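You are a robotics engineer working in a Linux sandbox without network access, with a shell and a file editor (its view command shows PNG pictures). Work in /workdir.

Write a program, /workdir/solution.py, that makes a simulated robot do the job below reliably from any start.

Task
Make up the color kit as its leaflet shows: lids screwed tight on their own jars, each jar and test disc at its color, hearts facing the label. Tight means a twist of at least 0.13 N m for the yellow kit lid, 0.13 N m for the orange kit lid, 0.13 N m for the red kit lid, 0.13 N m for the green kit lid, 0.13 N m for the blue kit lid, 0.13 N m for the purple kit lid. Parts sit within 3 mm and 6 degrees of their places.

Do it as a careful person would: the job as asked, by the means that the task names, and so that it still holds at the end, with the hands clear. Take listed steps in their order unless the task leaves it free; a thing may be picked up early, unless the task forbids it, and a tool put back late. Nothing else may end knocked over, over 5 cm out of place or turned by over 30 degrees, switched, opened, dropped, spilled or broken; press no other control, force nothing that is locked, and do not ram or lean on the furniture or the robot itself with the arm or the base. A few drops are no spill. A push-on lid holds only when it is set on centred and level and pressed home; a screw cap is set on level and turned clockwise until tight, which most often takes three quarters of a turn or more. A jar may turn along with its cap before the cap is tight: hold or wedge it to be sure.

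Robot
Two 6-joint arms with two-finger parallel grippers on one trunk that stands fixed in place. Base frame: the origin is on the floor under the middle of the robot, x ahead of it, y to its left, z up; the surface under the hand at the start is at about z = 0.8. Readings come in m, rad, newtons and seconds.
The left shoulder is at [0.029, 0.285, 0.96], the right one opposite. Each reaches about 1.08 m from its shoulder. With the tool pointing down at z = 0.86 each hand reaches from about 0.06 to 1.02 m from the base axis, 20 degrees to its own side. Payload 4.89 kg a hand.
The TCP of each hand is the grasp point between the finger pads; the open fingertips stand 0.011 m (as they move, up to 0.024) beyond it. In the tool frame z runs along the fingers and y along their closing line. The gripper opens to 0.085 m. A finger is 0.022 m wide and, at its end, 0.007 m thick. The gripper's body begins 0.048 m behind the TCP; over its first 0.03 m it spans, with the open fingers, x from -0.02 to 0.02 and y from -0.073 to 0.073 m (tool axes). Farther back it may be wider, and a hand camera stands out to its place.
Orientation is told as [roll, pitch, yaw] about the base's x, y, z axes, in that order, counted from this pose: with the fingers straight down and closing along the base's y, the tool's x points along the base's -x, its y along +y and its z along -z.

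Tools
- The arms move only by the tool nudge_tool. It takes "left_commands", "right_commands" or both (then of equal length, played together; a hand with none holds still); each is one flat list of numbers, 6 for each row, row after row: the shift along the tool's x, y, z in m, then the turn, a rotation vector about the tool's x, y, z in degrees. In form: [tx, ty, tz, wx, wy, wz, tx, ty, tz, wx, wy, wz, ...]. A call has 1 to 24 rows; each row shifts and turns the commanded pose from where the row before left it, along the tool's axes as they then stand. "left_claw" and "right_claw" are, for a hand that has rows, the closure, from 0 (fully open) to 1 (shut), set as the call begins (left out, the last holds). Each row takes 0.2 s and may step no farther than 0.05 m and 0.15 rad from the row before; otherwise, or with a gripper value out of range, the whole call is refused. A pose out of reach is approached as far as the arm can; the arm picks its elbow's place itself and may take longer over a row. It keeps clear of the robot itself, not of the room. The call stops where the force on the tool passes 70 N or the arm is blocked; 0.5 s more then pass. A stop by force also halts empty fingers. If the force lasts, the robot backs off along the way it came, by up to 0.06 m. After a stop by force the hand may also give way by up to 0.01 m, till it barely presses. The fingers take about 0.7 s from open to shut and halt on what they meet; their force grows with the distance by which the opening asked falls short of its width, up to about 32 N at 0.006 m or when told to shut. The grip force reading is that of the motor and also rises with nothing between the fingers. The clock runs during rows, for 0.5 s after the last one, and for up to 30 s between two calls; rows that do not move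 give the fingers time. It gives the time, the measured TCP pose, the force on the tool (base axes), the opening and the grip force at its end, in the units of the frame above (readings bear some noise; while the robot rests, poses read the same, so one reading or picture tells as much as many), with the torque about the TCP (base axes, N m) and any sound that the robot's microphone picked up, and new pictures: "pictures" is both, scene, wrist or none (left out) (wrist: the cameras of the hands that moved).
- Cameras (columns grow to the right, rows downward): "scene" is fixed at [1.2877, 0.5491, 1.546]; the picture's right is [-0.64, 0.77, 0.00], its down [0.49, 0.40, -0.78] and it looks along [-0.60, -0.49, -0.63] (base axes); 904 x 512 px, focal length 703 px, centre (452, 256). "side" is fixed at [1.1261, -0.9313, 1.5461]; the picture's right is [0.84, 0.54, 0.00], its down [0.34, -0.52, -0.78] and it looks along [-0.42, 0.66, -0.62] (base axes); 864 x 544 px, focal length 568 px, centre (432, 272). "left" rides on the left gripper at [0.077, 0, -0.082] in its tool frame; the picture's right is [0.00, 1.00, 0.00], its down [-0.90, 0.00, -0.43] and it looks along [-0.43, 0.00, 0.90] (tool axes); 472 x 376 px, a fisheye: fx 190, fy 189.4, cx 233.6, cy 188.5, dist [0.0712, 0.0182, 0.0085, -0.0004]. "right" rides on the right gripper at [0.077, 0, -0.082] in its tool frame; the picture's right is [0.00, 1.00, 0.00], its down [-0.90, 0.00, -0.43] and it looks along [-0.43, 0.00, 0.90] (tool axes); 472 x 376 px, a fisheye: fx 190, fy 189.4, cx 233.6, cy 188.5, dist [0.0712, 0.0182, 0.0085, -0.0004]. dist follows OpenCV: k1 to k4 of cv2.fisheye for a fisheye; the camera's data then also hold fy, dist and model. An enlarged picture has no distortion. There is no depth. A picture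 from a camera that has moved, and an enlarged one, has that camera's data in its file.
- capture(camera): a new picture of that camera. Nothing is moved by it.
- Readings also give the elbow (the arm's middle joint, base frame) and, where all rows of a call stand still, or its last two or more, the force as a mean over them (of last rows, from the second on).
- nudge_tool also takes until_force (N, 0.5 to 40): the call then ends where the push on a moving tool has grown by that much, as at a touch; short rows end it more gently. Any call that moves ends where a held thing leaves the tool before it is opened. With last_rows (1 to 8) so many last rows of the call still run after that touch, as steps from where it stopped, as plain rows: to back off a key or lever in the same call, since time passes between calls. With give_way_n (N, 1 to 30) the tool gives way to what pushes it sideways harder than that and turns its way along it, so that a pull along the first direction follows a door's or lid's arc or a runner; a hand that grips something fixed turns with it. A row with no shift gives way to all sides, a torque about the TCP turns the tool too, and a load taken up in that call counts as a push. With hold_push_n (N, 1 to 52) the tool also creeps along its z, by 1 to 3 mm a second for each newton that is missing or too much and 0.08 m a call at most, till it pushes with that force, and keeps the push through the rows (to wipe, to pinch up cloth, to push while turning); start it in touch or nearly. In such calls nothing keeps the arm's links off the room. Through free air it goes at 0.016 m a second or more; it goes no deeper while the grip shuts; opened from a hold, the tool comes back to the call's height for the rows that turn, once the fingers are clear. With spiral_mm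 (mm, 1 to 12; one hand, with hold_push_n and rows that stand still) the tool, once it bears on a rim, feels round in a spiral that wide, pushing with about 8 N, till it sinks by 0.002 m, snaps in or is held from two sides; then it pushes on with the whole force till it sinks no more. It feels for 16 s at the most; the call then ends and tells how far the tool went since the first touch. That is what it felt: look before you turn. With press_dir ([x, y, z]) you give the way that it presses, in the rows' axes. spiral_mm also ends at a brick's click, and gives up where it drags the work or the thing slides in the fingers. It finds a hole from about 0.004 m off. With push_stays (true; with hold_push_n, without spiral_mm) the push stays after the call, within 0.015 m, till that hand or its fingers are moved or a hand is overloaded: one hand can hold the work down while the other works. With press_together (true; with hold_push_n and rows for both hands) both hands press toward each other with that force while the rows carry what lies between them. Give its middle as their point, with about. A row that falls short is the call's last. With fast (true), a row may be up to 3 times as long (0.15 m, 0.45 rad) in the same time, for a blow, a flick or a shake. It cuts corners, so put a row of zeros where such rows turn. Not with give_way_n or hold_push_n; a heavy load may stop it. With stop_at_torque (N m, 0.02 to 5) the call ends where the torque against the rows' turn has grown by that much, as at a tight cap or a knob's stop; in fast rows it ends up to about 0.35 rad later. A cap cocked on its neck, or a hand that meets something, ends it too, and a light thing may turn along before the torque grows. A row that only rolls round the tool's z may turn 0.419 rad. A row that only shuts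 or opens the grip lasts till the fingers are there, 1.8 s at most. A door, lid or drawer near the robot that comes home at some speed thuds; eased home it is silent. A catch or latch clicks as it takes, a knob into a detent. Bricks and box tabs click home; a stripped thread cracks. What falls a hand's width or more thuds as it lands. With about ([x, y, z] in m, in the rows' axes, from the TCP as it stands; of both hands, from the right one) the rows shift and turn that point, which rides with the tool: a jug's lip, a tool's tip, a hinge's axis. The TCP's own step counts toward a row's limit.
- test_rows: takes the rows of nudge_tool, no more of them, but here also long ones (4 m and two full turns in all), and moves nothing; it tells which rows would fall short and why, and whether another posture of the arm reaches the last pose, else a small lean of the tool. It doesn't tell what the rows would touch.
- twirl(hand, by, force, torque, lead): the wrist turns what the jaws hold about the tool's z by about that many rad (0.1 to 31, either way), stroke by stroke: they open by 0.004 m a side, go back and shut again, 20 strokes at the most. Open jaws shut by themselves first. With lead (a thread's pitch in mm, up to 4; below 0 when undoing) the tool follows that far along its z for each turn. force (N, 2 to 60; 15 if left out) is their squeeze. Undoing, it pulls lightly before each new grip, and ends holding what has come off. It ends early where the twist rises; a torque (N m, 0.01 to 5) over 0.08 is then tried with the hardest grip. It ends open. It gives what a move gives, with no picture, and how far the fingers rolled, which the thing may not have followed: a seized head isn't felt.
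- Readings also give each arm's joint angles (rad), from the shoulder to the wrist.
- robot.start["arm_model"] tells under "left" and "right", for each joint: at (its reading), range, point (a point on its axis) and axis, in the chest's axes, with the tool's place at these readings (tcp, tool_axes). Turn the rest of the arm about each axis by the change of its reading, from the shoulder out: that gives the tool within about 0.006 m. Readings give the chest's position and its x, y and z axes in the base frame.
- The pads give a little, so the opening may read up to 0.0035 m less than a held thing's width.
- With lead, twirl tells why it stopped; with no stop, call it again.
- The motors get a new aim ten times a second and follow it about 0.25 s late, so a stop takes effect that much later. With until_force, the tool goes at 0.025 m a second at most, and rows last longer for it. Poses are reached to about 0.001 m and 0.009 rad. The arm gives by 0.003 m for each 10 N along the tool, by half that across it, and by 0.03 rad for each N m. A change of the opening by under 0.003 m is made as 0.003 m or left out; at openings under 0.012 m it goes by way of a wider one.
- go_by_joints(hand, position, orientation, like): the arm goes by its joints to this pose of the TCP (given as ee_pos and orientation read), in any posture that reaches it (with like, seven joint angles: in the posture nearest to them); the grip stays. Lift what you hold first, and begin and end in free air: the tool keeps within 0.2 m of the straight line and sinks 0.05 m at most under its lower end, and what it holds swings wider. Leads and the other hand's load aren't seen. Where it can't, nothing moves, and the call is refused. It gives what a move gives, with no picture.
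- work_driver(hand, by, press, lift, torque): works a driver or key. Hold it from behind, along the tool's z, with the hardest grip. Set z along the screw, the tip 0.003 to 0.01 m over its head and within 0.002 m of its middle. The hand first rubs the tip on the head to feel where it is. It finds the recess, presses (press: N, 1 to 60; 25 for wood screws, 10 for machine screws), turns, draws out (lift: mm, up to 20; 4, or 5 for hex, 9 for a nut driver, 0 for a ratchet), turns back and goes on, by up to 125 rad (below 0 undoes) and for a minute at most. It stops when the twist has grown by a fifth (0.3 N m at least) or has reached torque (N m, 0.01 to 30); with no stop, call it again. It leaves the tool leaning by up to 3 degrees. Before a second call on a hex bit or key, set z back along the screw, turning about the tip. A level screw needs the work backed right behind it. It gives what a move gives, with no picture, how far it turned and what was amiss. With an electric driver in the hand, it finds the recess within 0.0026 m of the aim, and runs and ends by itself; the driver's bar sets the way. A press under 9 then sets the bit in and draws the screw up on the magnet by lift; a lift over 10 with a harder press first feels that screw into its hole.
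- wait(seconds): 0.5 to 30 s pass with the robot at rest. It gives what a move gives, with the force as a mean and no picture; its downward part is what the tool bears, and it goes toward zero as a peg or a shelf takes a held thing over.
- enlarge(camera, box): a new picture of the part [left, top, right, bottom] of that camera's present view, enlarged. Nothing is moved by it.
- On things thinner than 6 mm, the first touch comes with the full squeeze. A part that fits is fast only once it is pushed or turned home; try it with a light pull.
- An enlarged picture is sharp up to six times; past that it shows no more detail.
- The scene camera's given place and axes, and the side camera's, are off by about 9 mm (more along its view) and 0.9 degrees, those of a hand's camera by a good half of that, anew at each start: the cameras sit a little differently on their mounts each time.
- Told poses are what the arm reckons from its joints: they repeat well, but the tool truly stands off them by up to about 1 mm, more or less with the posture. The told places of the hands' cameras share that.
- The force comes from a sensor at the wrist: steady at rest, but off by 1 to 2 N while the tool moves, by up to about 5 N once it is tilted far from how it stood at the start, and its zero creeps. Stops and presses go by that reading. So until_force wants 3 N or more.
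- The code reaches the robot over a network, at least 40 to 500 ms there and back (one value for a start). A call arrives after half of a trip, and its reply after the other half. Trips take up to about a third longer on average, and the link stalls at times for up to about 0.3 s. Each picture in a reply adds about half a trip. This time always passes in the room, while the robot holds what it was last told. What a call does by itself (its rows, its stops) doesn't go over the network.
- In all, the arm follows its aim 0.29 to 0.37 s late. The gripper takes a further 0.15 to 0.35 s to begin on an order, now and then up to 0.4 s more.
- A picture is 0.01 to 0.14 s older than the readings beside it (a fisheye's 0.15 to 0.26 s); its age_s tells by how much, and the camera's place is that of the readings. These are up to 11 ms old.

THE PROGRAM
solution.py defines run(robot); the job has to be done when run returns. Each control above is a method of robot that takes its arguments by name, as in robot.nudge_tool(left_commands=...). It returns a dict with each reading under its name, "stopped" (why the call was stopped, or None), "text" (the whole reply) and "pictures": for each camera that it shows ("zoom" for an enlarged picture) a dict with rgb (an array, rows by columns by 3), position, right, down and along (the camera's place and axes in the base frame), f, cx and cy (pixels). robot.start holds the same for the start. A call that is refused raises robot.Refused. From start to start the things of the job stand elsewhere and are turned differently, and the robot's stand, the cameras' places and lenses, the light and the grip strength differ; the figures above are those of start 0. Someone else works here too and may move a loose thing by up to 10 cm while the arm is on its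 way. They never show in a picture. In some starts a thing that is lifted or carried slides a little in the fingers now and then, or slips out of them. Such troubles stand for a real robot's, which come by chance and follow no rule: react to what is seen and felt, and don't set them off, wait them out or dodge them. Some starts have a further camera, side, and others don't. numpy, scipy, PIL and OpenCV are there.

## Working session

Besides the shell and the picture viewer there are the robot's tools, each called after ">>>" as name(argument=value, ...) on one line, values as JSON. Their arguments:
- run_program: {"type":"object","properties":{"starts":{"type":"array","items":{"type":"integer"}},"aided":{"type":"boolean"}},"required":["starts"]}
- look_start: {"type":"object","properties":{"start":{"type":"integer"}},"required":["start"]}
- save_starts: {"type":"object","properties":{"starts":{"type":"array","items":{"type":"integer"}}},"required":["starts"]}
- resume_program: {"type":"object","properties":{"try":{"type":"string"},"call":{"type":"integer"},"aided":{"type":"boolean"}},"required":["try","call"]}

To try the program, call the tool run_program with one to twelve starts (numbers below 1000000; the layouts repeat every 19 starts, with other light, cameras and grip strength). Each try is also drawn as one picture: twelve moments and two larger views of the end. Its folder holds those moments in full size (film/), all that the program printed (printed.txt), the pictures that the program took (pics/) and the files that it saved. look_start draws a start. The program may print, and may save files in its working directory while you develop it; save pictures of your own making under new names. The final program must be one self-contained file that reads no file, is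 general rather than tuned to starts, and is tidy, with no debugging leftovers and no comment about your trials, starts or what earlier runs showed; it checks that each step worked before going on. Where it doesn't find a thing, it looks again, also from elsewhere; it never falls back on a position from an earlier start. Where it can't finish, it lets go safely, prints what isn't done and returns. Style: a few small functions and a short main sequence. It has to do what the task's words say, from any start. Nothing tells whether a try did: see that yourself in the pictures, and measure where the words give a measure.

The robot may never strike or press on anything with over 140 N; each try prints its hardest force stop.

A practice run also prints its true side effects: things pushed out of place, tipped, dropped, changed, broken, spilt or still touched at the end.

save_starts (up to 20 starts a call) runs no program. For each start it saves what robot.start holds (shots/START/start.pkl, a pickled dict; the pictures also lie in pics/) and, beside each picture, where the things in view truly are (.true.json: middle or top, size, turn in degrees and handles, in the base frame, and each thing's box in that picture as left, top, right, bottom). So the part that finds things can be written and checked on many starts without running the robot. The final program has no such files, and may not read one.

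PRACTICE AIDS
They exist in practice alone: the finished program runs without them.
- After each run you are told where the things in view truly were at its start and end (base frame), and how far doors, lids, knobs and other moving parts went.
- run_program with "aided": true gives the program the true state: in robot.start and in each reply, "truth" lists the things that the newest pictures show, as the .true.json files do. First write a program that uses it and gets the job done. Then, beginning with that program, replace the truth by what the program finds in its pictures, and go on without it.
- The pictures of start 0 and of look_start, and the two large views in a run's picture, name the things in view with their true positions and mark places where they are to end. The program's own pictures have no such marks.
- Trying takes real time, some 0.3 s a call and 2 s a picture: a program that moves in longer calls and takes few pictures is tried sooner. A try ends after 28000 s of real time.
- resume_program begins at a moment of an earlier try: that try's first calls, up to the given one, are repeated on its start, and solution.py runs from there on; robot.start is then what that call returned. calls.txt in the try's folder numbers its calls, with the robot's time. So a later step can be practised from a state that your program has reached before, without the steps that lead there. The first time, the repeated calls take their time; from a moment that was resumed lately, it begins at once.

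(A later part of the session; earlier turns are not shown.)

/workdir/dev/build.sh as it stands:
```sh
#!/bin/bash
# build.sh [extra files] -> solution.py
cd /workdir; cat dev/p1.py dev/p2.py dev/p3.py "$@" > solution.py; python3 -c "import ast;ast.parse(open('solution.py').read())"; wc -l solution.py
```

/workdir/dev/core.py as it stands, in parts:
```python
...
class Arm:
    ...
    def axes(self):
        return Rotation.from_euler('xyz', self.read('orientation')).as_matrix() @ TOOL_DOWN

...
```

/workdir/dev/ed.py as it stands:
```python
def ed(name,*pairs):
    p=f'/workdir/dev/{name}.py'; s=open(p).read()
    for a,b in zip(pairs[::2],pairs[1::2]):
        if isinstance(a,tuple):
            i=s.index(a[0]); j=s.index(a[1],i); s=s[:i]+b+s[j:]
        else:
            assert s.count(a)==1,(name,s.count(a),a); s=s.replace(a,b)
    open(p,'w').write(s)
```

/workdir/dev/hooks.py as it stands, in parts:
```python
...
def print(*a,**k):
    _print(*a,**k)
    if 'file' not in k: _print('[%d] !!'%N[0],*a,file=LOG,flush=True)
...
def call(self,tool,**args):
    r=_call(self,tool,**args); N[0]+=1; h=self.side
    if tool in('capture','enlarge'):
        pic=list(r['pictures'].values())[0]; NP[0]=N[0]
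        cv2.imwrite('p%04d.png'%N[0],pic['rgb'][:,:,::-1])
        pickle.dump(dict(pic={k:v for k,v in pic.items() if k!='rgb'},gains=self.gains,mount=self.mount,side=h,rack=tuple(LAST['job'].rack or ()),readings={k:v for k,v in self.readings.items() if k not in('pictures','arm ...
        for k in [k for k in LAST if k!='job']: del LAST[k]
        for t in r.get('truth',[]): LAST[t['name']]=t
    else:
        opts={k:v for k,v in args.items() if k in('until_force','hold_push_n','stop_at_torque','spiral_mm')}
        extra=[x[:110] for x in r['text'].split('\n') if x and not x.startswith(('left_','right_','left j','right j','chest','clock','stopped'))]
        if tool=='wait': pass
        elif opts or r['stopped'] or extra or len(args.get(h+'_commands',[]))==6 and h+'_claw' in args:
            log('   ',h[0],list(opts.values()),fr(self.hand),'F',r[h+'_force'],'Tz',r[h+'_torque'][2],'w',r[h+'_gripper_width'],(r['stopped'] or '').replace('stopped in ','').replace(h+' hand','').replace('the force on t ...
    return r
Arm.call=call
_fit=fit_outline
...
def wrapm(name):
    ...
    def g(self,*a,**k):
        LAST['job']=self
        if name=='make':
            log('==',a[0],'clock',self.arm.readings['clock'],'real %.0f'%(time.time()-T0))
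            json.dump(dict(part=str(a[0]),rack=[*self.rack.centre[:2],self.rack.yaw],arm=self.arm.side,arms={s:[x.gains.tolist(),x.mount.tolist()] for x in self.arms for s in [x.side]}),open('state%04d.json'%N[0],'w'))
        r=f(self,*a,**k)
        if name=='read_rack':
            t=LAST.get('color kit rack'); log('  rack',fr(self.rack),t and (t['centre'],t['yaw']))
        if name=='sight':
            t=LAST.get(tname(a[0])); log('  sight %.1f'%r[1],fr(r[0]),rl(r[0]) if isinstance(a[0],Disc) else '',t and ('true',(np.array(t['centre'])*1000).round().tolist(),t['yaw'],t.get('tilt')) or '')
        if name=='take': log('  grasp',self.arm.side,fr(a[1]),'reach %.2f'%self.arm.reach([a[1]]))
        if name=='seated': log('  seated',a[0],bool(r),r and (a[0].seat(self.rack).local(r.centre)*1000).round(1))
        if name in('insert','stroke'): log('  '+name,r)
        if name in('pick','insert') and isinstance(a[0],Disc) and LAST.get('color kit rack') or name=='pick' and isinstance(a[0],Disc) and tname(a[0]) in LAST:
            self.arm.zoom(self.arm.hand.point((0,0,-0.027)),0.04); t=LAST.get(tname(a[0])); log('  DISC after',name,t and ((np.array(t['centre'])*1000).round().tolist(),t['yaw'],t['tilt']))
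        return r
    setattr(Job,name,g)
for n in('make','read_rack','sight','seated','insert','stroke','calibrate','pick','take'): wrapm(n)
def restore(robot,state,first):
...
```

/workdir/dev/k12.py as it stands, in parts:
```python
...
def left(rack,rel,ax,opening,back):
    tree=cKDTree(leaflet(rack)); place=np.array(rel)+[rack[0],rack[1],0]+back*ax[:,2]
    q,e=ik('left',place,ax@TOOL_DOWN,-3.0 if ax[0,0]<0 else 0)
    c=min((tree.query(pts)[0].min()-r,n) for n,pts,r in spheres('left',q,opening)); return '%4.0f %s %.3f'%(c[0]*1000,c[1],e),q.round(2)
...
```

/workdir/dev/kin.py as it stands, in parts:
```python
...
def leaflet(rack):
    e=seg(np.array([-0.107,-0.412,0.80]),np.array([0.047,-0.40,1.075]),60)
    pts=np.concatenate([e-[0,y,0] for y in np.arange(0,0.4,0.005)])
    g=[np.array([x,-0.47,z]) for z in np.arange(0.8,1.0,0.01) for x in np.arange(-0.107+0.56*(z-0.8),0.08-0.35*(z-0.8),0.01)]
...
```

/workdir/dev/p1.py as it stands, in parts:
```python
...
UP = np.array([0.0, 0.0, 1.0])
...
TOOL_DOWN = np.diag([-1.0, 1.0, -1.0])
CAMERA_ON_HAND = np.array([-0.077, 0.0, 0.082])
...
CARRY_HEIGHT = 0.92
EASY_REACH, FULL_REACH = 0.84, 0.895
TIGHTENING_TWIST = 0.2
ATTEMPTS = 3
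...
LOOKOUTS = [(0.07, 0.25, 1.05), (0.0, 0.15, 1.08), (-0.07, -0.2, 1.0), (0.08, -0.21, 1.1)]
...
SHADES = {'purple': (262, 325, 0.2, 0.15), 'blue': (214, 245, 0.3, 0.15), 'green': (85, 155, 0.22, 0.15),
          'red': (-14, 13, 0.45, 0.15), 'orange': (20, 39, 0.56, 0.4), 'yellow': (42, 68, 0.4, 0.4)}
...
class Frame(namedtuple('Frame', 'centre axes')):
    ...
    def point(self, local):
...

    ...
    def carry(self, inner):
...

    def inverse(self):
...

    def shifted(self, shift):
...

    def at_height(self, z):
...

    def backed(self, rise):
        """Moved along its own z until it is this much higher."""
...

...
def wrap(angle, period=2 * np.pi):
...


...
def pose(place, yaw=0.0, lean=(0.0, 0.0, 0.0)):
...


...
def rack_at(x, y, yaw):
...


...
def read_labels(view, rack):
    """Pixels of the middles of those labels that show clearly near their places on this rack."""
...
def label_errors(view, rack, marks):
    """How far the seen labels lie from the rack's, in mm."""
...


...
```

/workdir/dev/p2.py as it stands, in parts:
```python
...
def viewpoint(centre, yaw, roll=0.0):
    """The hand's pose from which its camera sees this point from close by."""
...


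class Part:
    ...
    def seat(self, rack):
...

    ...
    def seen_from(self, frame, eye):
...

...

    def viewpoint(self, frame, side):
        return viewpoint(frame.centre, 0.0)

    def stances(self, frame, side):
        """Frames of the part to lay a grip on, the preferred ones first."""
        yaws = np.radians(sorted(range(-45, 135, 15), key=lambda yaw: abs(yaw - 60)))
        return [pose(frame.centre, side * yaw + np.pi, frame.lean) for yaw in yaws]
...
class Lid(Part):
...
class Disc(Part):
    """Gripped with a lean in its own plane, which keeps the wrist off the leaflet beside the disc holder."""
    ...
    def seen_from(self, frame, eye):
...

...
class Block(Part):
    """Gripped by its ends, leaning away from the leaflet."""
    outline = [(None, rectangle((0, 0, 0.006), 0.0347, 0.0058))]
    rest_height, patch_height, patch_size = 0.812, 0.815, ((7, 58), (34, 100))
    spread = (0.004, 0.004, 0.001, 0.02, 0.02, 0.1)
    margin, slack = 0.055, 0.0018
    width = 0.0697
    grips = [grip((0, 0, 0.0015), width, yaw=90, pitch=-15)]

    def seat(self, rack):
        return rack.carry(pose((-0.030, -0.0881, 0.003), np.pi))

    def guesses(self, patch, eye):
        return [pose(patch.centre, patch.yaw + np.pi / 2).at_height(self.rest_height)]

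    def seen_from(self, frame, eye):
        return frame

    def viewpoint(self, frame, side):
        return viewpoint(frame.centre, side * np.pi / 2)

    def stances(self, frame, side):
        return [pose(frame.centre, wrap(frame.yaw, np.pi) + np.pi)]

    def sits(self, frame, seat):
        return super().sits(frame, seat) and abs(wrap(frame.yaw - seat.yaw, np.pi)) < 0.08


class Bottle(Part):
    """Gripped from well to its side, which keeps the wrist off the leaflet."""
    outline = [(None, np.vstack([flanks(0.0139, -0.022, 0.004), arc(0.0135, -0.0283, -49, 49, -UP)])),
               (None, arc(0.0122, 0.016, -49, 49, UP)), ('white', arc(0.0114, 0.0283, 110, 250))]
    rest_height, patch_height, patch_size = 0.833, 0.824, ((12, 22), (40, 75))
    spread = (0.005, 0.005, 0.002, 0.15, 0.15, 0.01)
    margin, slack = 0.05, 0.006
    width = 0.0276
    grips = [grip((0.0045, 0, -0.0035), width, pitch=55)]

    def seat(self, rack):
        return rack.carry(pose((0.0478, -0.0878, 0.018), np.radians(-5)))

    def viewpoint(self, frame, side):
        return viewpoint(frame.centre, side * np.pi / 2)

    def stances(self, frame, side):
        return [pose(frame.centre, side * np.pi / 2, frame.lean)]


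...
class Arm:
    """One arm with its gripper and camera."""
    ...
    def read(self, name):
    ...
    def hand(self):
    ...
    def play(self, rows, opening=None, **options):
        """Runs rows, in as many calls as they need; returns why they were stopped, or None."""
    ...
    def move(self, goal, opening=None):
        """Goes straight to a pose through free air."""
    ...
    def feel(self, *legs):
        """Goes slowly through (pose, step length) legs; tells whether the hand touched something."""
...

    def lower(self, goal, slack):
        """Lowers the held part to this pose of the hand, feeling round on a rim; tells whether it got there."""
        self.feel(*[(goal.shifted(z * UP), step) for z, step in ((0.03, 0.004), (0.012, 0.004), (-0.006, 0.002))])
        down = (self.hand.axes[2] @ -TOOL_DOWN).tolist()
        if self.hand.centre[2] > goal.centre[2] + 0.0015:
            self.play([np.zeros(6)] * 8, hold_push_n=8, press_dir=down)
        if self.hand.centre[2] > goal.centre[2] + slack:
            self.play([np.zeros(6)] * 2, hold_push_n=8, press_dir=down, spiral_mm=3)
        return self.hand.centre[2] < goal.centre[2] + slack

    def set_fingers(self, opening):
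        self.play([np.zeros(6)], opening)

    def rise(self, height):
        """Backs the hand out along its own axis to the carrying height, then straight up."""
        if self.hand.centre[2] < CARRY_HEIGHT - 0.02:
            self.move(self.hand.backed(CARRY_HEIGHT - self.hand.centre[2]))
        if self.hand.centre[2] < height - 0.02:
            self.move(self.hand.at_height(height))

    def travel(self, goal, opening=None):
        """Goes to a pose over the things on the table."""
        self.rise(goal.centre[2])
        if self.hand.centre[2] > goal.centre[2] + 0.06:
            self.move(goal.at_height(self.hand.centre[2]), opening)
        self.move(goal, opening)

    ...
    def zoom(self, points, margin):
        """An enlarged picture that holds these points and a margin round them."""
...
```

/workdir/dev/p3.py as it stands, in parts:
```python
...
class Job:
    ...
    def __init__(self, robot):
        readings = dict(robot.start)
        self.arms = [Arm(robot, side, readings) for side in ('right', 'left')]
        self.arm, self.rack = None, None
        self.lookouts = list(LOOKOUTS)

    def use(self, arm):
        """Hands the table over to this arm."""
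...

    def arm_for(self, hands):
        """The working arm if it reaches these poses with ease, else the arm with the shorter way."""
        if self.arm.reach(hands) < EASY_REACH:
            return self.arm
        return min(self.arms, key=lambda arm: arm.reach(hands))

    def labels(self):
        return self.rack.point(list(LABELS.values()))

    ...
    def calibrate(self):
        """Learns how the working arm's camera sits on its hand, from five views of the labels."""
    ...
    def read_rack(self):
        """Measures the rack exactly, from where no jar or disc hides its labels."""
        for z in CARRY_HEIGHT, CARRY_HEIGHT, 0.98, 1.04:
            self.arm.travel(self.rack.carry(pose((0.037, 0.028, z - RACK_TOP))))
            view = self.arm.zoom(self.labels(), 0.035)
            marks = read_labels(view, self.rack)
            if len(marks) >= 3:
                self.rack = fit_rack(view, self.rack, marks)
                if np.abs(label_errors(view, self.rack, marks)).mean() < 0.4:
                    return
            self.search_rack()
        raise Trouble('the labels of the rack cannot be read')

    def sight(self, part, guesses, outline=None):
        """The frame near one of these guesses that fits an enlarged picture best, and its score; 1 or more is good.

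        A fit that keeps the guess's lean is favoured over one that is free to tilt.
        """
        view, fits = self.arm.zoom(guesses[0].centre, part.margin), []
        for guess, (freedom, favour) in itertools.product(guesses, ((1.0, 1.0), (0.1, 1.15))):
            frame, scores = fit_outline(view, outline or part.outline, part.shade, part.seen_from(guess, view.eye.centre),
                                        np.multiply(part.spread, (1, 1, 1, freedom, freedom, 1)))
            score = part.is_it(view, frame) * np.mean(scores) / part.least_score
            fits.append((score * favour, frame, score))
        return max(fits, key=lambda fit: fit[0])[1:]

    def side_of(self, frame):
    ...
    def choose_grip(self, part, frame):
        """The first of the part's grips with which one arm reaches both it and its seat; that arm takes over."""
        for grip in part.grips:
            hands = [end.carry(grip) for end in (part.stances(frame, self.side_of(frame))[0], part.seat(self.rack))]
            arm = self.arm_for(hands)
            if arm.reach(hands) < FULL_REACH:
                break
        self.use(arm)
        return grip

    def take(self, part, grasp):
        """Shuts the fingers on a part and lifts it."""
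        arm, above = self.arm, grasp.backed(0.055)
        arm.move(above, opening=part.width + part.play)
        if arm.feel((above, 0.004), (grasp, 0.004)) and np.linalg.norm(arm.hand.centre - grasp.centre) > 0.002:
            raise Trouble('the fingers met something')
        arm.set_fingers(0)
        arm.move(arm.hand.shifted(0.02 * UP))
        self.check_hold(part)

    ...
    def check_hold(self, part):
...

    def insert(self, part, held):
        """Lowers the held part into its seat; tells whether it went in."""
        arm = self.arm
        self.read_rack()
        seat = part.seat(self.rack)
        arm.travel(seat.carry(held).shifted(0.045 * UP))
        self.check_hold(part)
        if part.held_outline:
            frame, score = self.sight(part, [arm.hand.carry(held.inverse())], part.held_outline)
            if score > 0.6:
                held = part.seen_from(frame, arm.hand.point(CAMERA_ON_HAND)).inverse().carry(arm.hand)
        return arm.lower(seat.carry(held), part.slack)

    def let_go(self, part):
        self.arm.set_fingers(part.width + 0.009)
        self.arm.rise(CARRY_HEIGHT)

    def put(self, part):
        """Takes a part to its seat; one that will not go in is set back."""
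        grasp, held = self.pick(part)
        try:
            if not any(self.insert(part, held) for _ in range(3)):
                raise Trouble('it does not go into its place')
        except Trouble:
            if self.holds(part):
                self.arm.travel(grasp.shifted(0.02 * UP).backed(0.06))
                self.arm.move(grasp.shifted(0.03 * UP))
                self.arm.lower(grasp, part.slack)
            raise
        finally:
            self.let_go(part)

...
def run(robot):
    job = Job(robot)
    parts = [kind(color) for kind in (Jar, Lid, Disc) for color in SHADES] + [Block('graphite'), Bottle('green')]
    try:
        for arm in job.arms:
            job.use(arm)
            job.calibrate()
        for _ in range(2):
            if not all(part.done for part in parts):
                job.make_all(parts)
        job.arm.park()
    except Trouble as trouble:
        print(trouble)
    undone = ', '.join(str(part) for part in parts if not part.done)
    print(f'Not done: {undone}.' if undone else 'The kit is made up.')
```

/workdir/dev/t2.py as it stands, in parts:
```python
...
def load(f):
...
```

View /workdir/v/m.png

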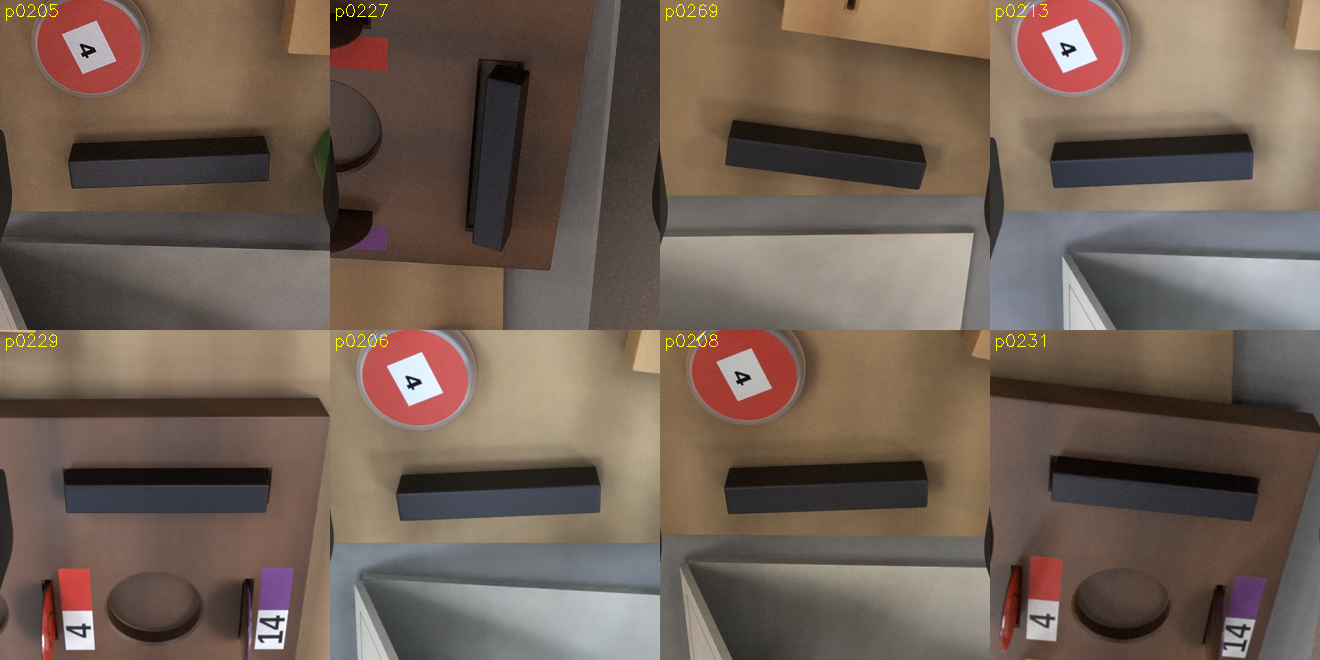

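```bash
cd /workdir/dev; cat > e19.py <<'E'
from ed import ed
ed('p1',"EASY_REACH, FULL_REACH = 0.84, 0.895\n","EASY_REACH, FULL_REACH = 0.88, 0.895\n")
ed('p2',
'''    """Gripped by its ends, leaning away from the leaflet."""''','''    """Gripped by its ends, with a lean away from the leaflet."""''',
"grips = [grip((0, 0, 0.0015), width, yaw=90, pitch=-15)]","grips = [grip((0, 0.005, 0.0045), width, yaw=-90, pitch=35)]",
'''    def viewpoint(self, frame, side):
        return viewpoint(frame.centre, side * np.pi / 2)

    def stances(self, frame, side):
        return [pose(frame.centre, wrap(frame.yaw, np.pi) + np.pi)]
''','''    def viewpoint(self, frame, side):
        return self.stances(frame, side)[0].carry(self.grips[0]).backed(0.06)

    def stances(self, frame, side):
        return [pose(frame.centre, wrap(frame.yaw + 0.7, np.pi) - 0.7 + np.pi)]
''',
"grips = [grip((0.0045, 0, -0.0035), width, pitch=55)]","grips = [grip((0.0045, 0, -0.001), width, pitch=55)]",
"pose((0.0478, -0.0878, 0.018), np.radians(-5))","pose((0.0478, -0.0878, 0.018), -np.pi / 2)",
'''        return viewpoint(frame.centre, side * np.pi / 2)

    def stances(self, frame, side):
        return [pose(frame.centre, side * np.pi / 2, frame.lean)]
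''','''        return pose(frame.centre, -np.pi / 2).carry(self.grips[0]).backed(0.055)

    def stances(self, frame, side):
        return [pose(frame.centre, -np.pi / 2, frame.lean)]
''',
("    def lower(self","    def set_fingers"),
'''    def push_down(self, rows, **options):
        self.play([np.zeros(6)] * rows, hold_push_n=8, press_dir=(self.hand.axes[2] @ -TOOL_DOWN).tolist(), **options)

''',
("    def rise(self","    def travel"),
'''    def rise(self, height):
        """Backs the hand out along its own axis and, once it is clear of all things, goes straight up."""
        rise = min(height, CLEAR_HEIGHT) - self.hand.centre[2]
        if rise > 0.005:
            self.move(self.hand.backed(rise))
        if self.hand.centre[2] < height - 0.02:
            self.move(self.hand.at_height(height))

''',
)
ed('p3',
("    def arm_for","    def labels"),
'''    def arm_for(self, hands):
        """The left arm, which is clear of the leaflet, if it reaches these poses; else the one with the shorter way."""
        if self.left.reach(hands) < EASY_REACH:
            return self.left
        return min(self.arms, key=lambda arm: arm.reach(hands))

''',
"self.arms = [Arm(","self.arms = self.right, self.left = [Arm(",
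'''    def sight(self''','''    def rack_stands(self):
        """Tells whether some label is in sight, and those in sight are where the rack was last seen."""
        view = self.arm.zoom(self.labels(), 0.02)
        marks = read_labels(view, self.rack)
        return bool(marks) and np.abs(label_errors(view, self.rack, marks)).mean() < 1.0

    def sight(self''',
("        for grip in part.grips:","    def take"),
'''        side = self.side_of(frame)
        for grip in part.grips:
            hands = [end.carry(grip) for end in (part.stances(frame, side)[0], part.seat(self.rack))]
            hands.append(part.viewpoint(frame, side))
            arm = self.arm_for(hands)
            if arm.reach(hands) < FULL_REACH:
                break
        if arm is not self.arm:
            self.use(arm)
            self.read_rack()
        return grip

''',
("    def insert(self","    def let_go"),
'''    def lower(self, part, goal):
        """Lowers the held part to this pose of the hand, feeling round on a rim; tells whether it got there."""
        arm = self.arm
        arm.feel(*[(goal.shifted(z * UP), step) for z, step in ((0.03, 0.004), (0.012, 0.004), (-0.006, 0.002))])
        for rows, options, slack in (8, {}, 0.0015), (2, {'spiral_mm': 3}, part.slack):
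            self.check_hold(part)
            if arm.hand.centre[2] > goal.centre[2] + slack:
                arm.push_down(rows, **options)
        return arm.hand.centre[2] < goal.centre[2] + part.slack

    def hover(self, part, held):
        """Carries the held part to a little above its seat."""
        self.arm.travel(part.seat(self.rack).carry(held).shifted(0.05 * UP))
        self.check_hold(part)

    def insert(self, part, held):
        """Lowers the held part into its seat; tells whether it went in."""
        arm = self.arm
        self.hover(part, held)
        if not self.rack_stands():
            self.read_rack()
            self.hover(part, held)
        if part.held_outline:
            frame, score = self.sight(part, [arm.hand.carry(held.inverse())], part.held_outline)
            if score > 0.6:
                held = part.seen_from(frame, arm.hand.point(CAMERA_ON_HAND)).inverse().carry(arm.hand)
        return self.lower(part, part.seat(self.rack).carry(held))

''',
"self.arm.lower(grasp, part.slack)","self.lower(part, grasp)",
"[Block('graphite'), Bottle('green')]","[Bottle('green'), Block('graphite')]",
'''            job.calibrate()
''','''            job.calibrate()
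        job.read_rack()
''',
)
for n in ('p1','p2','p3'):
    s=open(n+'.py').read().replace('CARRY_HEIGHT','CLEAR_HEIGHT'); open(n+'.py','w').write(s)
ed('hooks',"if name in('insert','stroke'):","if name in('insert','stroke','rack_stands'):","'pick','take')","'pick','take','rack_stands')",
("        if name in('pick','insert') and","        return r\n    setattr"),"",
"if x and not x.startswith((","if x and not x.startswith(('hardest','stops so','truth',")
E
python3 e19.py; cd ..; dev/build.sh dev/hooks.py; cd dev; cat > t17.py <<'E'
from t2 import *
import json,glob
def truth(s):
    T={}
    for f in glob.glob(f'../shots/{s}/pics/*.true.json'):
        x=json.load(open(f)); x=x if isinstance(x,list) else x.get('things',x)
        for t in x: T[t['name']]=t
    return T
reach=lambda s,H:max(np.linalg.norm(h.point(0.26*UP)-[0.06,0.42*s,0.96]) for h in H)
for s in range(19):
    T=truth(s); r=T['color kit rack']; rack=rack_at(*r['centre'][:2],np.radians(r['yaw']+90)); out=[]
    for p,n in [(Disc(c),c+' test disc') for c in SHADES]+[(Bottle('green'),'green kit bottle'),(Block('graphite'),'graphite block'),(Lid('yellow'),'yellow kit lid')]:
        t=T[n]; f=pose(t['centre'],np.radians(t['yaw']-90))
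        for i,g in enumerate(p.grips):
            H=[e.carry(g) for e in (p.stances(f,-1)[0],p.seat(rack))]+[p.viewpoint(f,-1)]
            a=1 if reach(1,H)<0.88 or reach(1,H)<reach(-1,H) else -1
            if reach(a,H)<0.895: break
        out.append('%s%s%.2f/%.2f'%('LR'[a<0],"' "[i==0],reach(a,H),reach(a,[p.viewpoint(p.seat(rack),1),rack.carry(pose((0.037,0.028,0.1)))])))
    print('%2d'%s,*out,'look',*['%.2f'%reach(1,[pose(rack.centre+(x,y,0)).at_height(z)]) for x,y,z in LOOKOUTS])
E
python3 t17.py
```

```text
1022 solution.py
 0 L 0.73/0.73 L 0.75/0.73 L 0.78/0.73 L 0.70/0.73 L 0.81/0.73 L 0.76/0.73 L 0.83/0.73 L 0.77/0.73 L 0.71/0.73 look 0.74 0.72 0.81 0.96
 1 L 0.78/0.77 L 0.79/0.77 L 0.83/0.77 L 0.74/0.77 L 0.86/0.77 L 0.81/0.77 L 0.84/0.77 L 0.83/0.77 L 0.78/0.77 look 0.76 0.75 0.87 1.01
 2 L 0.70/0.69 L 0.71/0.69 L 0.74/0.69 L 0.66/0.69 L 0.78/0.69 L 0.73/0.69 L 0.80/0.69 L 0.75/0.69 L 0.72/0.69 look 0.70 0.68 0.79 0.93
 3 L 0.75/0.74 L 0.76/0.74 L 0.79/0.74 L 0.71/0.74 L 0.83/0.74 L 0.79/0.74 L 0.81/0.74 L 0.81/0.74 L 0.78/0.74 look 0.72 0.71 0.85 0.98
 4 L 0.62/0.62 L 0.63/0.62 L 0.66/0.62 L 0.58/0.62 L 0.70/0.62 L 0.66/0.62 L 0.72/0.62 L 0.74/0.62 L 0.63/0.62 look 0.63 0.62 0.74 0.87
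 5 L 0.70/0.69 L 0.71/0.69 L 0.74/0.69 L 0.66/0.69 L 0.78/0.69 L 0.74/0.69 L 0.61/0.69 L 0.76/0.69 L 0.71/0.69 look 0.68 0.67 0.80 0.93
 6 L 0.72/0.71 L 0.73/0.71 L 0.76/0.71 L 0.68/0.71 L 0.80/0.71 L 0.77/0.71 L 0.79/0.71 L 0.79/0.71 L 0.74/0.71 look 0.68 0.68 0.83 0.96
 7 L 0.82/0.81 L 0.87/0.81 R'0.86/0.83 L 0.86/0.81 R 0.83/0.74 R 0.88/0.78 L 0.87/0.81 L 0.85/0.82 L 0.85/0.83 look 0.75 0.75 0.88 1.02
 8 L 0.80/0.80 L 0.82/0.80 L 0.85/0.80 L 0.77/0.80 L 0.88/0.80 L 0.84/0.80 L 0.87/0.80 L 0.85/0.80 L 0.82/0.80 look 0.79 0.78 0.88 1.02
 9 L 0.76/0.74 L 0.77/0.74 L 0.80/0.74 L 0.72/0.74 L 0.84/0.74 L 0.80/0.74 L 0.83/0.74 L 0.82/0.74 L 0.77/0.74 look 0.72 0.72 0.86 0.99
10 L 0.68/0.68 L 0.70/0.68 L 0.73/0.68 L 0.65/0.68 L 0.76/0.68 L 0.72/0.68 L 0.82/0.68 L 0.73/0.68 L 0.71/0.68 look 0.69 0.67 0.78 0.92
11 L 0.79/0.78 L 0.80/0.78 L 0.84/0.78 L 0.75/0.78 L 0.87/0.78 L 0.83/0.78 L 0.86/0.78 L 0.85/0.78 L 0.81/0.78 look 0.76 0.75 0.88 1.02
12 L 0.74/0.75 L 0.77/0.75 L 0.79/0.75 L 0.72/0.75 L 0.82/0.75 L 0.77/0.75 L 0.84/0.75 L 0.77/0.75 L 0.75/0.75 look 0.77 0.74 0.81 0.96
13 L 0.75/0.72 L 0.76/0.72 L 0.80/0.72 L 0.72/0.72 L 0.84/0.72 L 0.79/0.72 L 0.87/0.72 L 0.82/0.72 L 0.76/0.72 look 0.69 0.69 0.83 0.96
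14 L 0.69/0.69 L 0.73/0.69 L 0.78/0.69 L 0.73/0.69 L 0.77/0.69 L 0.82/0.69 L 0.78/0.69 L 0.75/0.69 L 0.72/0.71 look 0.66 0.65 0.77 0.90
15 L 0.79/0.78 L 0.80/0.78 L 0.84/0.78 L 0.76/0.78 L 0.87/0.78 L 0.83/0.78 L 0.84/0.78 L 0.85/0.78 L 0.82/0.78 look 0.76 0.75 0.89 1.02
16 L 0.72/0.71 L 0.73/0.71 L 0.77/0.71 L 0.69/0.71 L 0.80/0.71 L 0.76/0.71 L 0.69/0.71 L 0.78/0.71 L 0.75/0.71 look 0.70 0.70 0.82 0.96
17 L 0.69/0.68 L 0.70/0.68 L 0.73/0.68 L 0.65/0.68 L 0.77/0.68 L 0.73/0.68 L 0.79/0.68 L 0.75/0.68 L 0.73/0.68 look 0.66 0.66 0.79 0.93
18 L 0.79/0.81 L 0.80/0.81 L 0.84/0.81 L 0.76/0.81 L 0.87/0.81 L 0.83/0.81 L 0.86/0.81 L 0.85/0.81 L 0.78/0.81 look 0.79 0.78 0.90 1.04
```

```bash
cd /workdir; ls; ls dev; cat dev/build.sh; wc -l dev/p1.py dev/p2.py dev/p3.py dev/hooks.py; cat dev/p1.py
```

```text
dev
pics
runs
shots
solution.py
start0
v
build.sh
c1.py
c2.py
c3.py
c4.py
c5.py
c6.py
c7.py
core.py
core_old.py
cs.py
d1.py
dbg.py
e1.py
e18.py
e19.py
e2.py
ed.py
f1.py
f2.py
f3.py
f4.py
f5.py
hooks.py
ins.py
k10.py
k11.py
k12.py
k2.py
k3.py
k4.py
k5.py
k6.py
k7.py
k8.py
k9.py
kin.py
lib0.py
mont.py
o1.py
p1.py
p1_017.py
p2.py
p2_017.py
p3.py
p3_017.py
rect.py
sc.py
t1.py
t10.py
t11.py
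t12.py
t13.py
t14.py
t15.py
t16.py
t17.py
t2.py
t3.py
t4.py
t5.py
t6.py
t7.py
t8.py
t9.py
x1.py
x18.py
x2.py
x3.py
#!/bin/bash
# build.sh [extra files] -> solution.py
cd /workdir; cat dev/p1.py dev/p2.py dev/p3.py "$@" > solution.py; python3 -c "import ast;ast.parse(open('solution.py').read())"; wc -l solution.py
  345 dev/p1.py
  328 dev/p2.py
  278 dev/p3.py
   71 dev/hooks.py
 1022 total
"""Makes up the color kit as its leaflet shows: jars, lids, test discs, graphite block and bottle.

The hand cameras are calibrated on the rack's labels. Each part is then found, measured, carried
to its place and checked there; a part that is not in its place is found and placed again.
"""
import itertools
from collections import namedtuple

import cv2
import numpy as np
from scipy.optimize import least_squares
from scipy.spatial.distance import cdist
from scipy.spatial.transform import Rotation

UP = np.array([0.0, 0.0, 1.0])
LEVEL = np.eye(3)
TOOL_DOWN = np.diag([-1.0, 1.0, -1.0])
CAMERA_ON_HAND = np.array([-0.077, 0.0, 0.082])
FULL_OPENING = 0.085
TABLE_TOP = 0.8
CLEAR_HEIGHT = 0.92
EASY_REACH, FULL_REACH = 0.88, 0.895
TIGHTENING_TWIST = 0.2
ATTEMPTS = 3

# Where a hand goes to look for parts: ahead of the rack, to its left, and the height.
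LOOKOUTS = [(0.07, 0.25, 1.05), (0.0, 0.15, 1.08), (-0.07, -0.2, 1.0), (0.08, -0.21, 1.1)]

# Hue from, hue to (degrees), least saturation and least value of each color, in the leaflet's order.
SHADES = {'purple': (262, 325, 0.2, 0.15), 'blue': (214, 245, 0.3, 0.15), 'green': (85, 155, 0.22, 0.15),
          'red': (-14, 13, 0.45, 0.15), 'orange': (20, 39, 0.56, 0.4), 'yellow': (42, 68, 0.4, 0.4)}
# An upright disc is lit by the wood before it, so it looks darker and warmer.
DISC_SHADES = {'purple': (270, 345, 0.25, 0.12), 'blue': (214, 262, 0.2, 0.12), 'green': (62, 155, 0.3, 0.12),
               'red': (-14, 19, 0.62, 0.15), 'orange': (19, 35, 0.65, 0.25), 'yellow': (35, 62, 0.62, 0.25)}

# The rack's frame lies in the middle of its top; x points from a label to its jar.
RACK_TOP = TABLE_TOP + 0.021
RACK_HALF = np.array([0.085, 0.116])
POCKETS = {'purple': (-0.025, -0.028), 'blue': (-0.025, 0.028), 'green': (-0.025, 0.084),
           'red': (0.054, -0.028), 'orange': (0.054, 0.028), 'yellow': (0.054, 0.084)}
LABELS = {color: np.array([x - 0.048, y, 0.0]) for color, (x, y) in POCKETS.items()}


class Trouble(Exception):
    """A step did not work out."""


# ---------------------------------------------------------------- geometry

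class Frame(namedtuple('Frame', 'centre axes')):
    """Where a thing is: its middle, and its axes as columns."""

    def point(self, local):
        return self.centre + np.asarray(local) @ self.axes.T

    def local(self, points):
        return (points - self.centre) @ self.axes

    def carry(self, inner):
        return Frame(self.point(inner.centre), self.axes @ inner.axes)

    def inverse(self):
        return Frame(-self.centre @ self.axes, self.axes.T)

    def shifted(self, shift):
        return Frame(self.centre + shift, self.axes)

    def at_height(self, z):
        return self.shifted((z - self.centre[2]) * UP)

    def backed(self, rise):
        """Moved along its own z until it is this much higher."""
        return self.shifted(rise * self.axis / self.axis[2])

    @property
    def axis(self):
        return self.axes[:, 2]

    @property
    def lean(self):
        return lean_to(self.axis)

    @property
    def tilt(self):
        return np.linalg.norm(self.lean)

    @property
    def yaw(self):
        x, y, _ = turn(-self.lean) @ self.axes[:, 0]
        return np.arctan2(y, x)


def unit(vector):
    return vector / np.linalg.norm(vector)


def turn(rotvec):
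    return Rotation.from_rotvec(rotvec).as_matrix()


def heading(angle):
    return np.array([np.cos(angle), np.sin(angle), 0.0])


def wrap(angle, period=2 * np.pi):
    return (angle + period / 2) % period - period / 2


def lean_to(axis):
    """The shortest rotation vector that takes the vertical to this axis."""
    normal = np.cross(UP, axis)
    return normal / max(np.linalg.norm(normal), 1e-9) * np.arccos(np.clip(axis[2], -1, 1))


def pose(place, yaw=0.0, lean=(0.0, 0.0, 0.0)):
    return Frame(np.asarray(place, float), turn(lean) @ turn(yaw * UP))


def facing(axis, toward):
    """Axes with z along this axis and x turned toward that direction."""
    y = unit(np.cross(axis, toward))
    return np.c_[np.cross(y, axis), y, axis]


def level_grid(centre, half, step):
    x, y = (np.arange(-h, h, step) for h in half)
    return centre + x[:, None, None] * LEVEL[0] + y[None, :, None] * LEVEL[1]


# ---------------------------------------------------------------- outlines
# An outline lists pieces: a shade (None for the part's own), and rows of a point and its outward direction.

def arc(radius, z, first, last, outward=None):
    angles = np.radians(np.arange(first, last + 1, 7))
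    ring = np.c_[np.cos(angles), np.sin(angles), 0 * angles]
    return np.c_[ring * radius + z * UP, ring if outward is None else np.tile(outward, (len(ring), 1))]


def edge(first, last, outward):
    return np.c_[np.linspace(first, last, 10), np.tile(outward, (10, 1))]


def flanks(radius, low, high):
    return np.vstack([edge((0, s * radius, low), (0, s * radius, high), (0, s, 0)) for s in (-1, 1)])


def rectangle(centre, x, y):
    rows = [edge((s * x, -0.8 * y, 0), (s * x, 0.8 * y, 0), (s, 0, 0)) for s in (-1, 1)]
    rows += [edge((-0.8 * x, s * y, 0), (0.8 * x, s * y, 0), (0, s, 0)) for s in (-1, 1)]
    return np.vstack(rows) + np.r_[centre, 0, 0, 0]


def heart():
    """Both borders of the line that is printed on a disc, with the line as their outside."""
    t = np.radians(np.r_[24:146:5, -24:-146:-5])
    line = 0.000445 * np.c_[0 * t, 16 * np.sin(t) ** 3,
                            13 * np.cos(t) - 5 * np.cos(2 * t) - 2 * np.cos(3 * t) - np.cos(4 * t)]
    across = np.vstack([np.cross(np.gradient(half, axis=0), LEVEL[0]) for half in np.split(line, 2)])
    across /= np.linalg.norm(across, axis=1, keepdims=True)
    return np.vstack([np.c_[line + (0.001, 0, -0.00085) - 0.0005 * s * across, s * across] for s in (-1, 1)])


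LABEL_OUTLINE = [(None, rectangle((0, -0.011, 0), 0.006, 0.011)), ('white', rectangle((0, 0.011, 0), 0.006, 0.011))]


# ---------------------------------------------------------------- pictures

class View:
    """A hand camera's picture, white-balanced, with the camera's corrected place."""

    def __init__(self, picture, gains, mount):
        self.data = picture
        self.rgb = np.clip(picture['rgb'] * (gains / 255), 0, 1).astype(np.float32)
        self.remount(mount)

    def remount(self, mount):
        told = np.array([self.data[k] for k in ('right', 'down', 'along')]).T
        self.eye = Frame(self.data['position'] + told @ mount[:3], told @ turn(mount[3:]))
        return self

    def project(self, points):
        lens, seen = self.data, self.eye.local(points)
        if 'dist' in lens:
            off_axis = np.maximum(np.hypot(seen[..., 0], seen[..., 1]), 1e-9)
            angle = np.arctan2(off_axis, seen[..., 2])
            scale = angle * np.polyval(np.r_[lens['dist'][::-1], 1], angle ** 2) / off_axis
        else:
            scale = 1 / np.maximum(seen[..., 2], 1e-3)
        focus, middle = (lens['f'], lens.get('fy', lens['f'])), (lens['cx'] - 0.5, lens['cy'] - 0.5)
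        return seen[..., :2] * scale[..., None] * focus + middle

    def pixels_per_metre(self, points):
        return self.data['f'] / self.eye.local(points)[..., 2]

    def sample(self, points):
        return pixels_at(self.rgb, self.project(points))


def pixels_at(image, uv):
    return cv2.remap(image, uv.astype(np.float32), None, cv2.INTER_LINEAR)


def white_balance(picture):
    """Channel gains that make the table, the commonest near-neutral surface, gray."""
    points = level_grid((0.72, 0.1, TABLE_TOP), (0.28, 0.5), 0.004)
    rgb = cv2.blur(View(picture, np.ones(3), np.zeros(6)).sample(points), (2, 2)).reshape(-1, 3)
    chroma = np.log(rgb[(rgb.min(1) > 0.2) & (rgb.max(1) < 0.96)])
    chroma -= chroma.mean(1, keepdims=True)
    gray = np.zeros(3)
    for radius in (0.3, 0.15, 0.1, 0.06, 0.04):
        near = np.linalg.norm(chroma - gray, axis=1) < radius
        if near.any():
            gray = np.median(chroma[near], 0)
    return np.exp(-gray)


def color_mask(rgb, shade):
    hue, saturation, value = cv2.split(cv2.cvtColor(rgb, cv2.COLOR_RGB2HSV))
    if shade == 'white':
        return (saturation < 0.22) & (value > 0.35)
    if shade == 'graphite':
        return (saturation * value < 0.09) & (value < 0.36) & (value > 0)
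    low, high, least_saturation, least_value = shade
    return ((hue - low) % 360 < high - low) & (saturation > least_saturation) & (value > least_value)


def patches(mask, points, least, most):
    """Frames, with y along their length, of the mask's patches whose (width, length) in mm lies in this range."""
    count, labels, stats, _ = cv2.connectedComponentsWithStats(mask.astype(np.uint8))
    for number in range(1, count):
        if stats[number, cv2.CC_STAT_AREA] > 30:
            inside = points[labels == number]
            frame = Frame(inside.mean(0), facing(UP, np.r_[np.linalg.eigh(np.cov(inside[:, :2].T))[1][:, 0], 0]))
            size = 1000 * np.ptp(frame.local(inside)[:, :2], axis=0)
            if np.all(size > least) and np.all(size < most):
                yield frame


def outline_samples(view, outline, own_shade, guess):
    """A function that gives, for changes of the guess, the pixels just inside and outside the outline."""
    layers = [(cv2.GaussianBlur(np.dstack([view.rgb, color_mask(view.rgb, shade or own_shade)]), (0, 0), 0.8), rows)
              for shade, rows in outline]
    scale = view.pixels_per_metre(guess.centre)

    def samples(changes, gap):
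        centres, axes = guess.centre + changes[:, None, :3], (guess.axes @ turn(changes[:, 3:])).transpose(0, 2, 1)
        for image, rows in layers:
            uv = view.project(centres + rows[:, :3] @ axes)
            out = view.project(centres + (rows[:, :3] + 1e-4 * rows[:, 3:]) @ axes) - uv
            out *= max(gap * scale, 1.0) / (np.linalg.norm(out, axis=-1, keepdims=True) + 1e-9)
            yield pixels_at(image, uv - out), pixels_at(image, uv + out)
    return samples


def likeness(inner, outer):
    """Near 1 where the inside is evenly of the wanted color and the outside is not."""
    shade = inner[..., :3].mean(1, keepdims=True)
    near, far = (np.linalg.norm(side[..., :3] - shade, axis=-1) for side in (inner, outer))
    return ((far - near) / (far + near + 0.08) * inner[..., 3]).mean(1)


def contrast(inner, outer):
    return np.sqrt(np.linalg.norm((inner - outer)[..., :3], axis=-1)).mean(1)


def fit_outline(view, outline, shade, guess, spread, count=300):
    """The frame near the guess in which the outline best follows the picture, and each piece's score (0 to 1).

    A cross-entropy search over shift and turn, from coarse color regions down to sharp edges.
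    """
    samples = outline_samples(view, outline, shade, guess)
    random, mean, cover = np.random.default_rng(0), np.zeros(6), np.diag(np.square(spread))
    for measure, gaps in ((likeness, np.geomspace(0.0025, 0.0004, 28)), (contrast, [0.0003] * 14)):
        for gap in gaps:
            changes = random.multivariate_normal(mean, cover, count, check_valid='ignore')
            scores = np.mean([measure(*pair) for pair in samples(changes, gap)], 0)
            scores -= 0.001 * np.square(changes / np.maximum(spread, 1e-6)).sum(1)
            best = changes[np.argsort(-scores)[:count // 8]]
            cover, mean = (cover + (best - mean).T @ (best - mean) / len(best)) / 2, best.mean(0)
        cover *= 9
    scores = [likeness(*pair)[0] for pair in samples(mean[None], 0.0006)]
    return Frame(guess.centre + mean[:3], guess.axes @ turn(mean[3:])), scores


# ---------------------------------------------------------------- the rack

def rack_at(x, y, yaw):
    return pose((x, y, RACK_TOP), yaw)


def spot_rack(view):
    """The rack's rough frame, from the pattern that the colored halves of its labels make."""
    points = level_grid((0.62, 0.0, RACK_TOP), (0.3, 0.4), 0.001)
    rgb = view.sample(points)
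    found = {c: [complex(*p.centre[:2]) for p in patches(color_mask(rgb, shade), points, (4, 10), (19, 31))]
             for c, shade in SHADES.items()}
    model = {c: complex(x, y - 0.011) for c, (x, y, _) in LABELS.items()}
    best = []
    for a, b in itertools.combinations(LABELS, 2):
        for p, q in itertools.product(found[a], found[b]):
            spin = (q - p) / (model[b] - model[a])
            if abs(abs(spin) - 1) < 0.08:
                pairs = [(model[c], r) for c in LABELS for r in found[c]
                         if abs(p + spin * (model[c] - model[a]) - r) < 0.006]
                best = max(best, pairs, key=len)
    if len(best) < 4:
        return None
    model, seen = np.array(best).T
    yaw = np.angle(np.vdot(model - model.mean(), seen - seen.mean()))
    centre = seen.mean() - np.exp(1j * yaw) * model.mean()
    return rack_at(centre.real, centre.imag, yaw)


def read_labels(view, rack):
    """Pixels of the middles of those labels that show clearly near their places on this rack."""
    marks = {}
    for color, place in LABELS.items():
        guess = Frame(rack.point(place), rack.axes)
        label, scores = fit_outline(view, LABEL_OUTLINE, SHADES[color], guess, [0.002, 0.002, 0.001, 0, 0, 0.01], 120)
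        if min(scores) > 0.3:
            marks[color] = view.project(label.centre)
    return marks


def label_errors(view, rack, marks):
    """How far the seen labels lie from the rack's, in mm."""
    points = rack.point([LABELS[color] for color in marks])
    return ((view.project(points) - list(marks.values())) * 1000 / view.pixels_per_metre(points)[:, None]).ravel()


def fit_rack(view, rack, marks):
    fit = least_squares(lambda x: label_errors(view, rack_at(*x), marks), [*rack.centre[:2], rack.yaw],
                        loss='soft_l1', f_scale=0.3, x_scale=0.01)
    return rack_at(*fit.x)


def fit_mount(sightings, rack):
    """The camera's true seat on the hand, from pictures of the labels, and the misfit in mm."""
    def errors(x):
        seen = [label_errors(view.remount(x[3:]), rack_at(*x[:3]), marks) for view, marks in sightings]
        return np.concatenate(seen + [x[3:6] / 0.05, x[6:] / 0.1])

    fit = least_squares(errors, np.r_[rack.centre[:2], rack.yaw, np.zeros(6)],
                        loss='soft_l1', f_scale=0.3, x_scale=0.01)
    return fit.x[3:], np.sqrt(np.mean(fit.fun ** 2))
```

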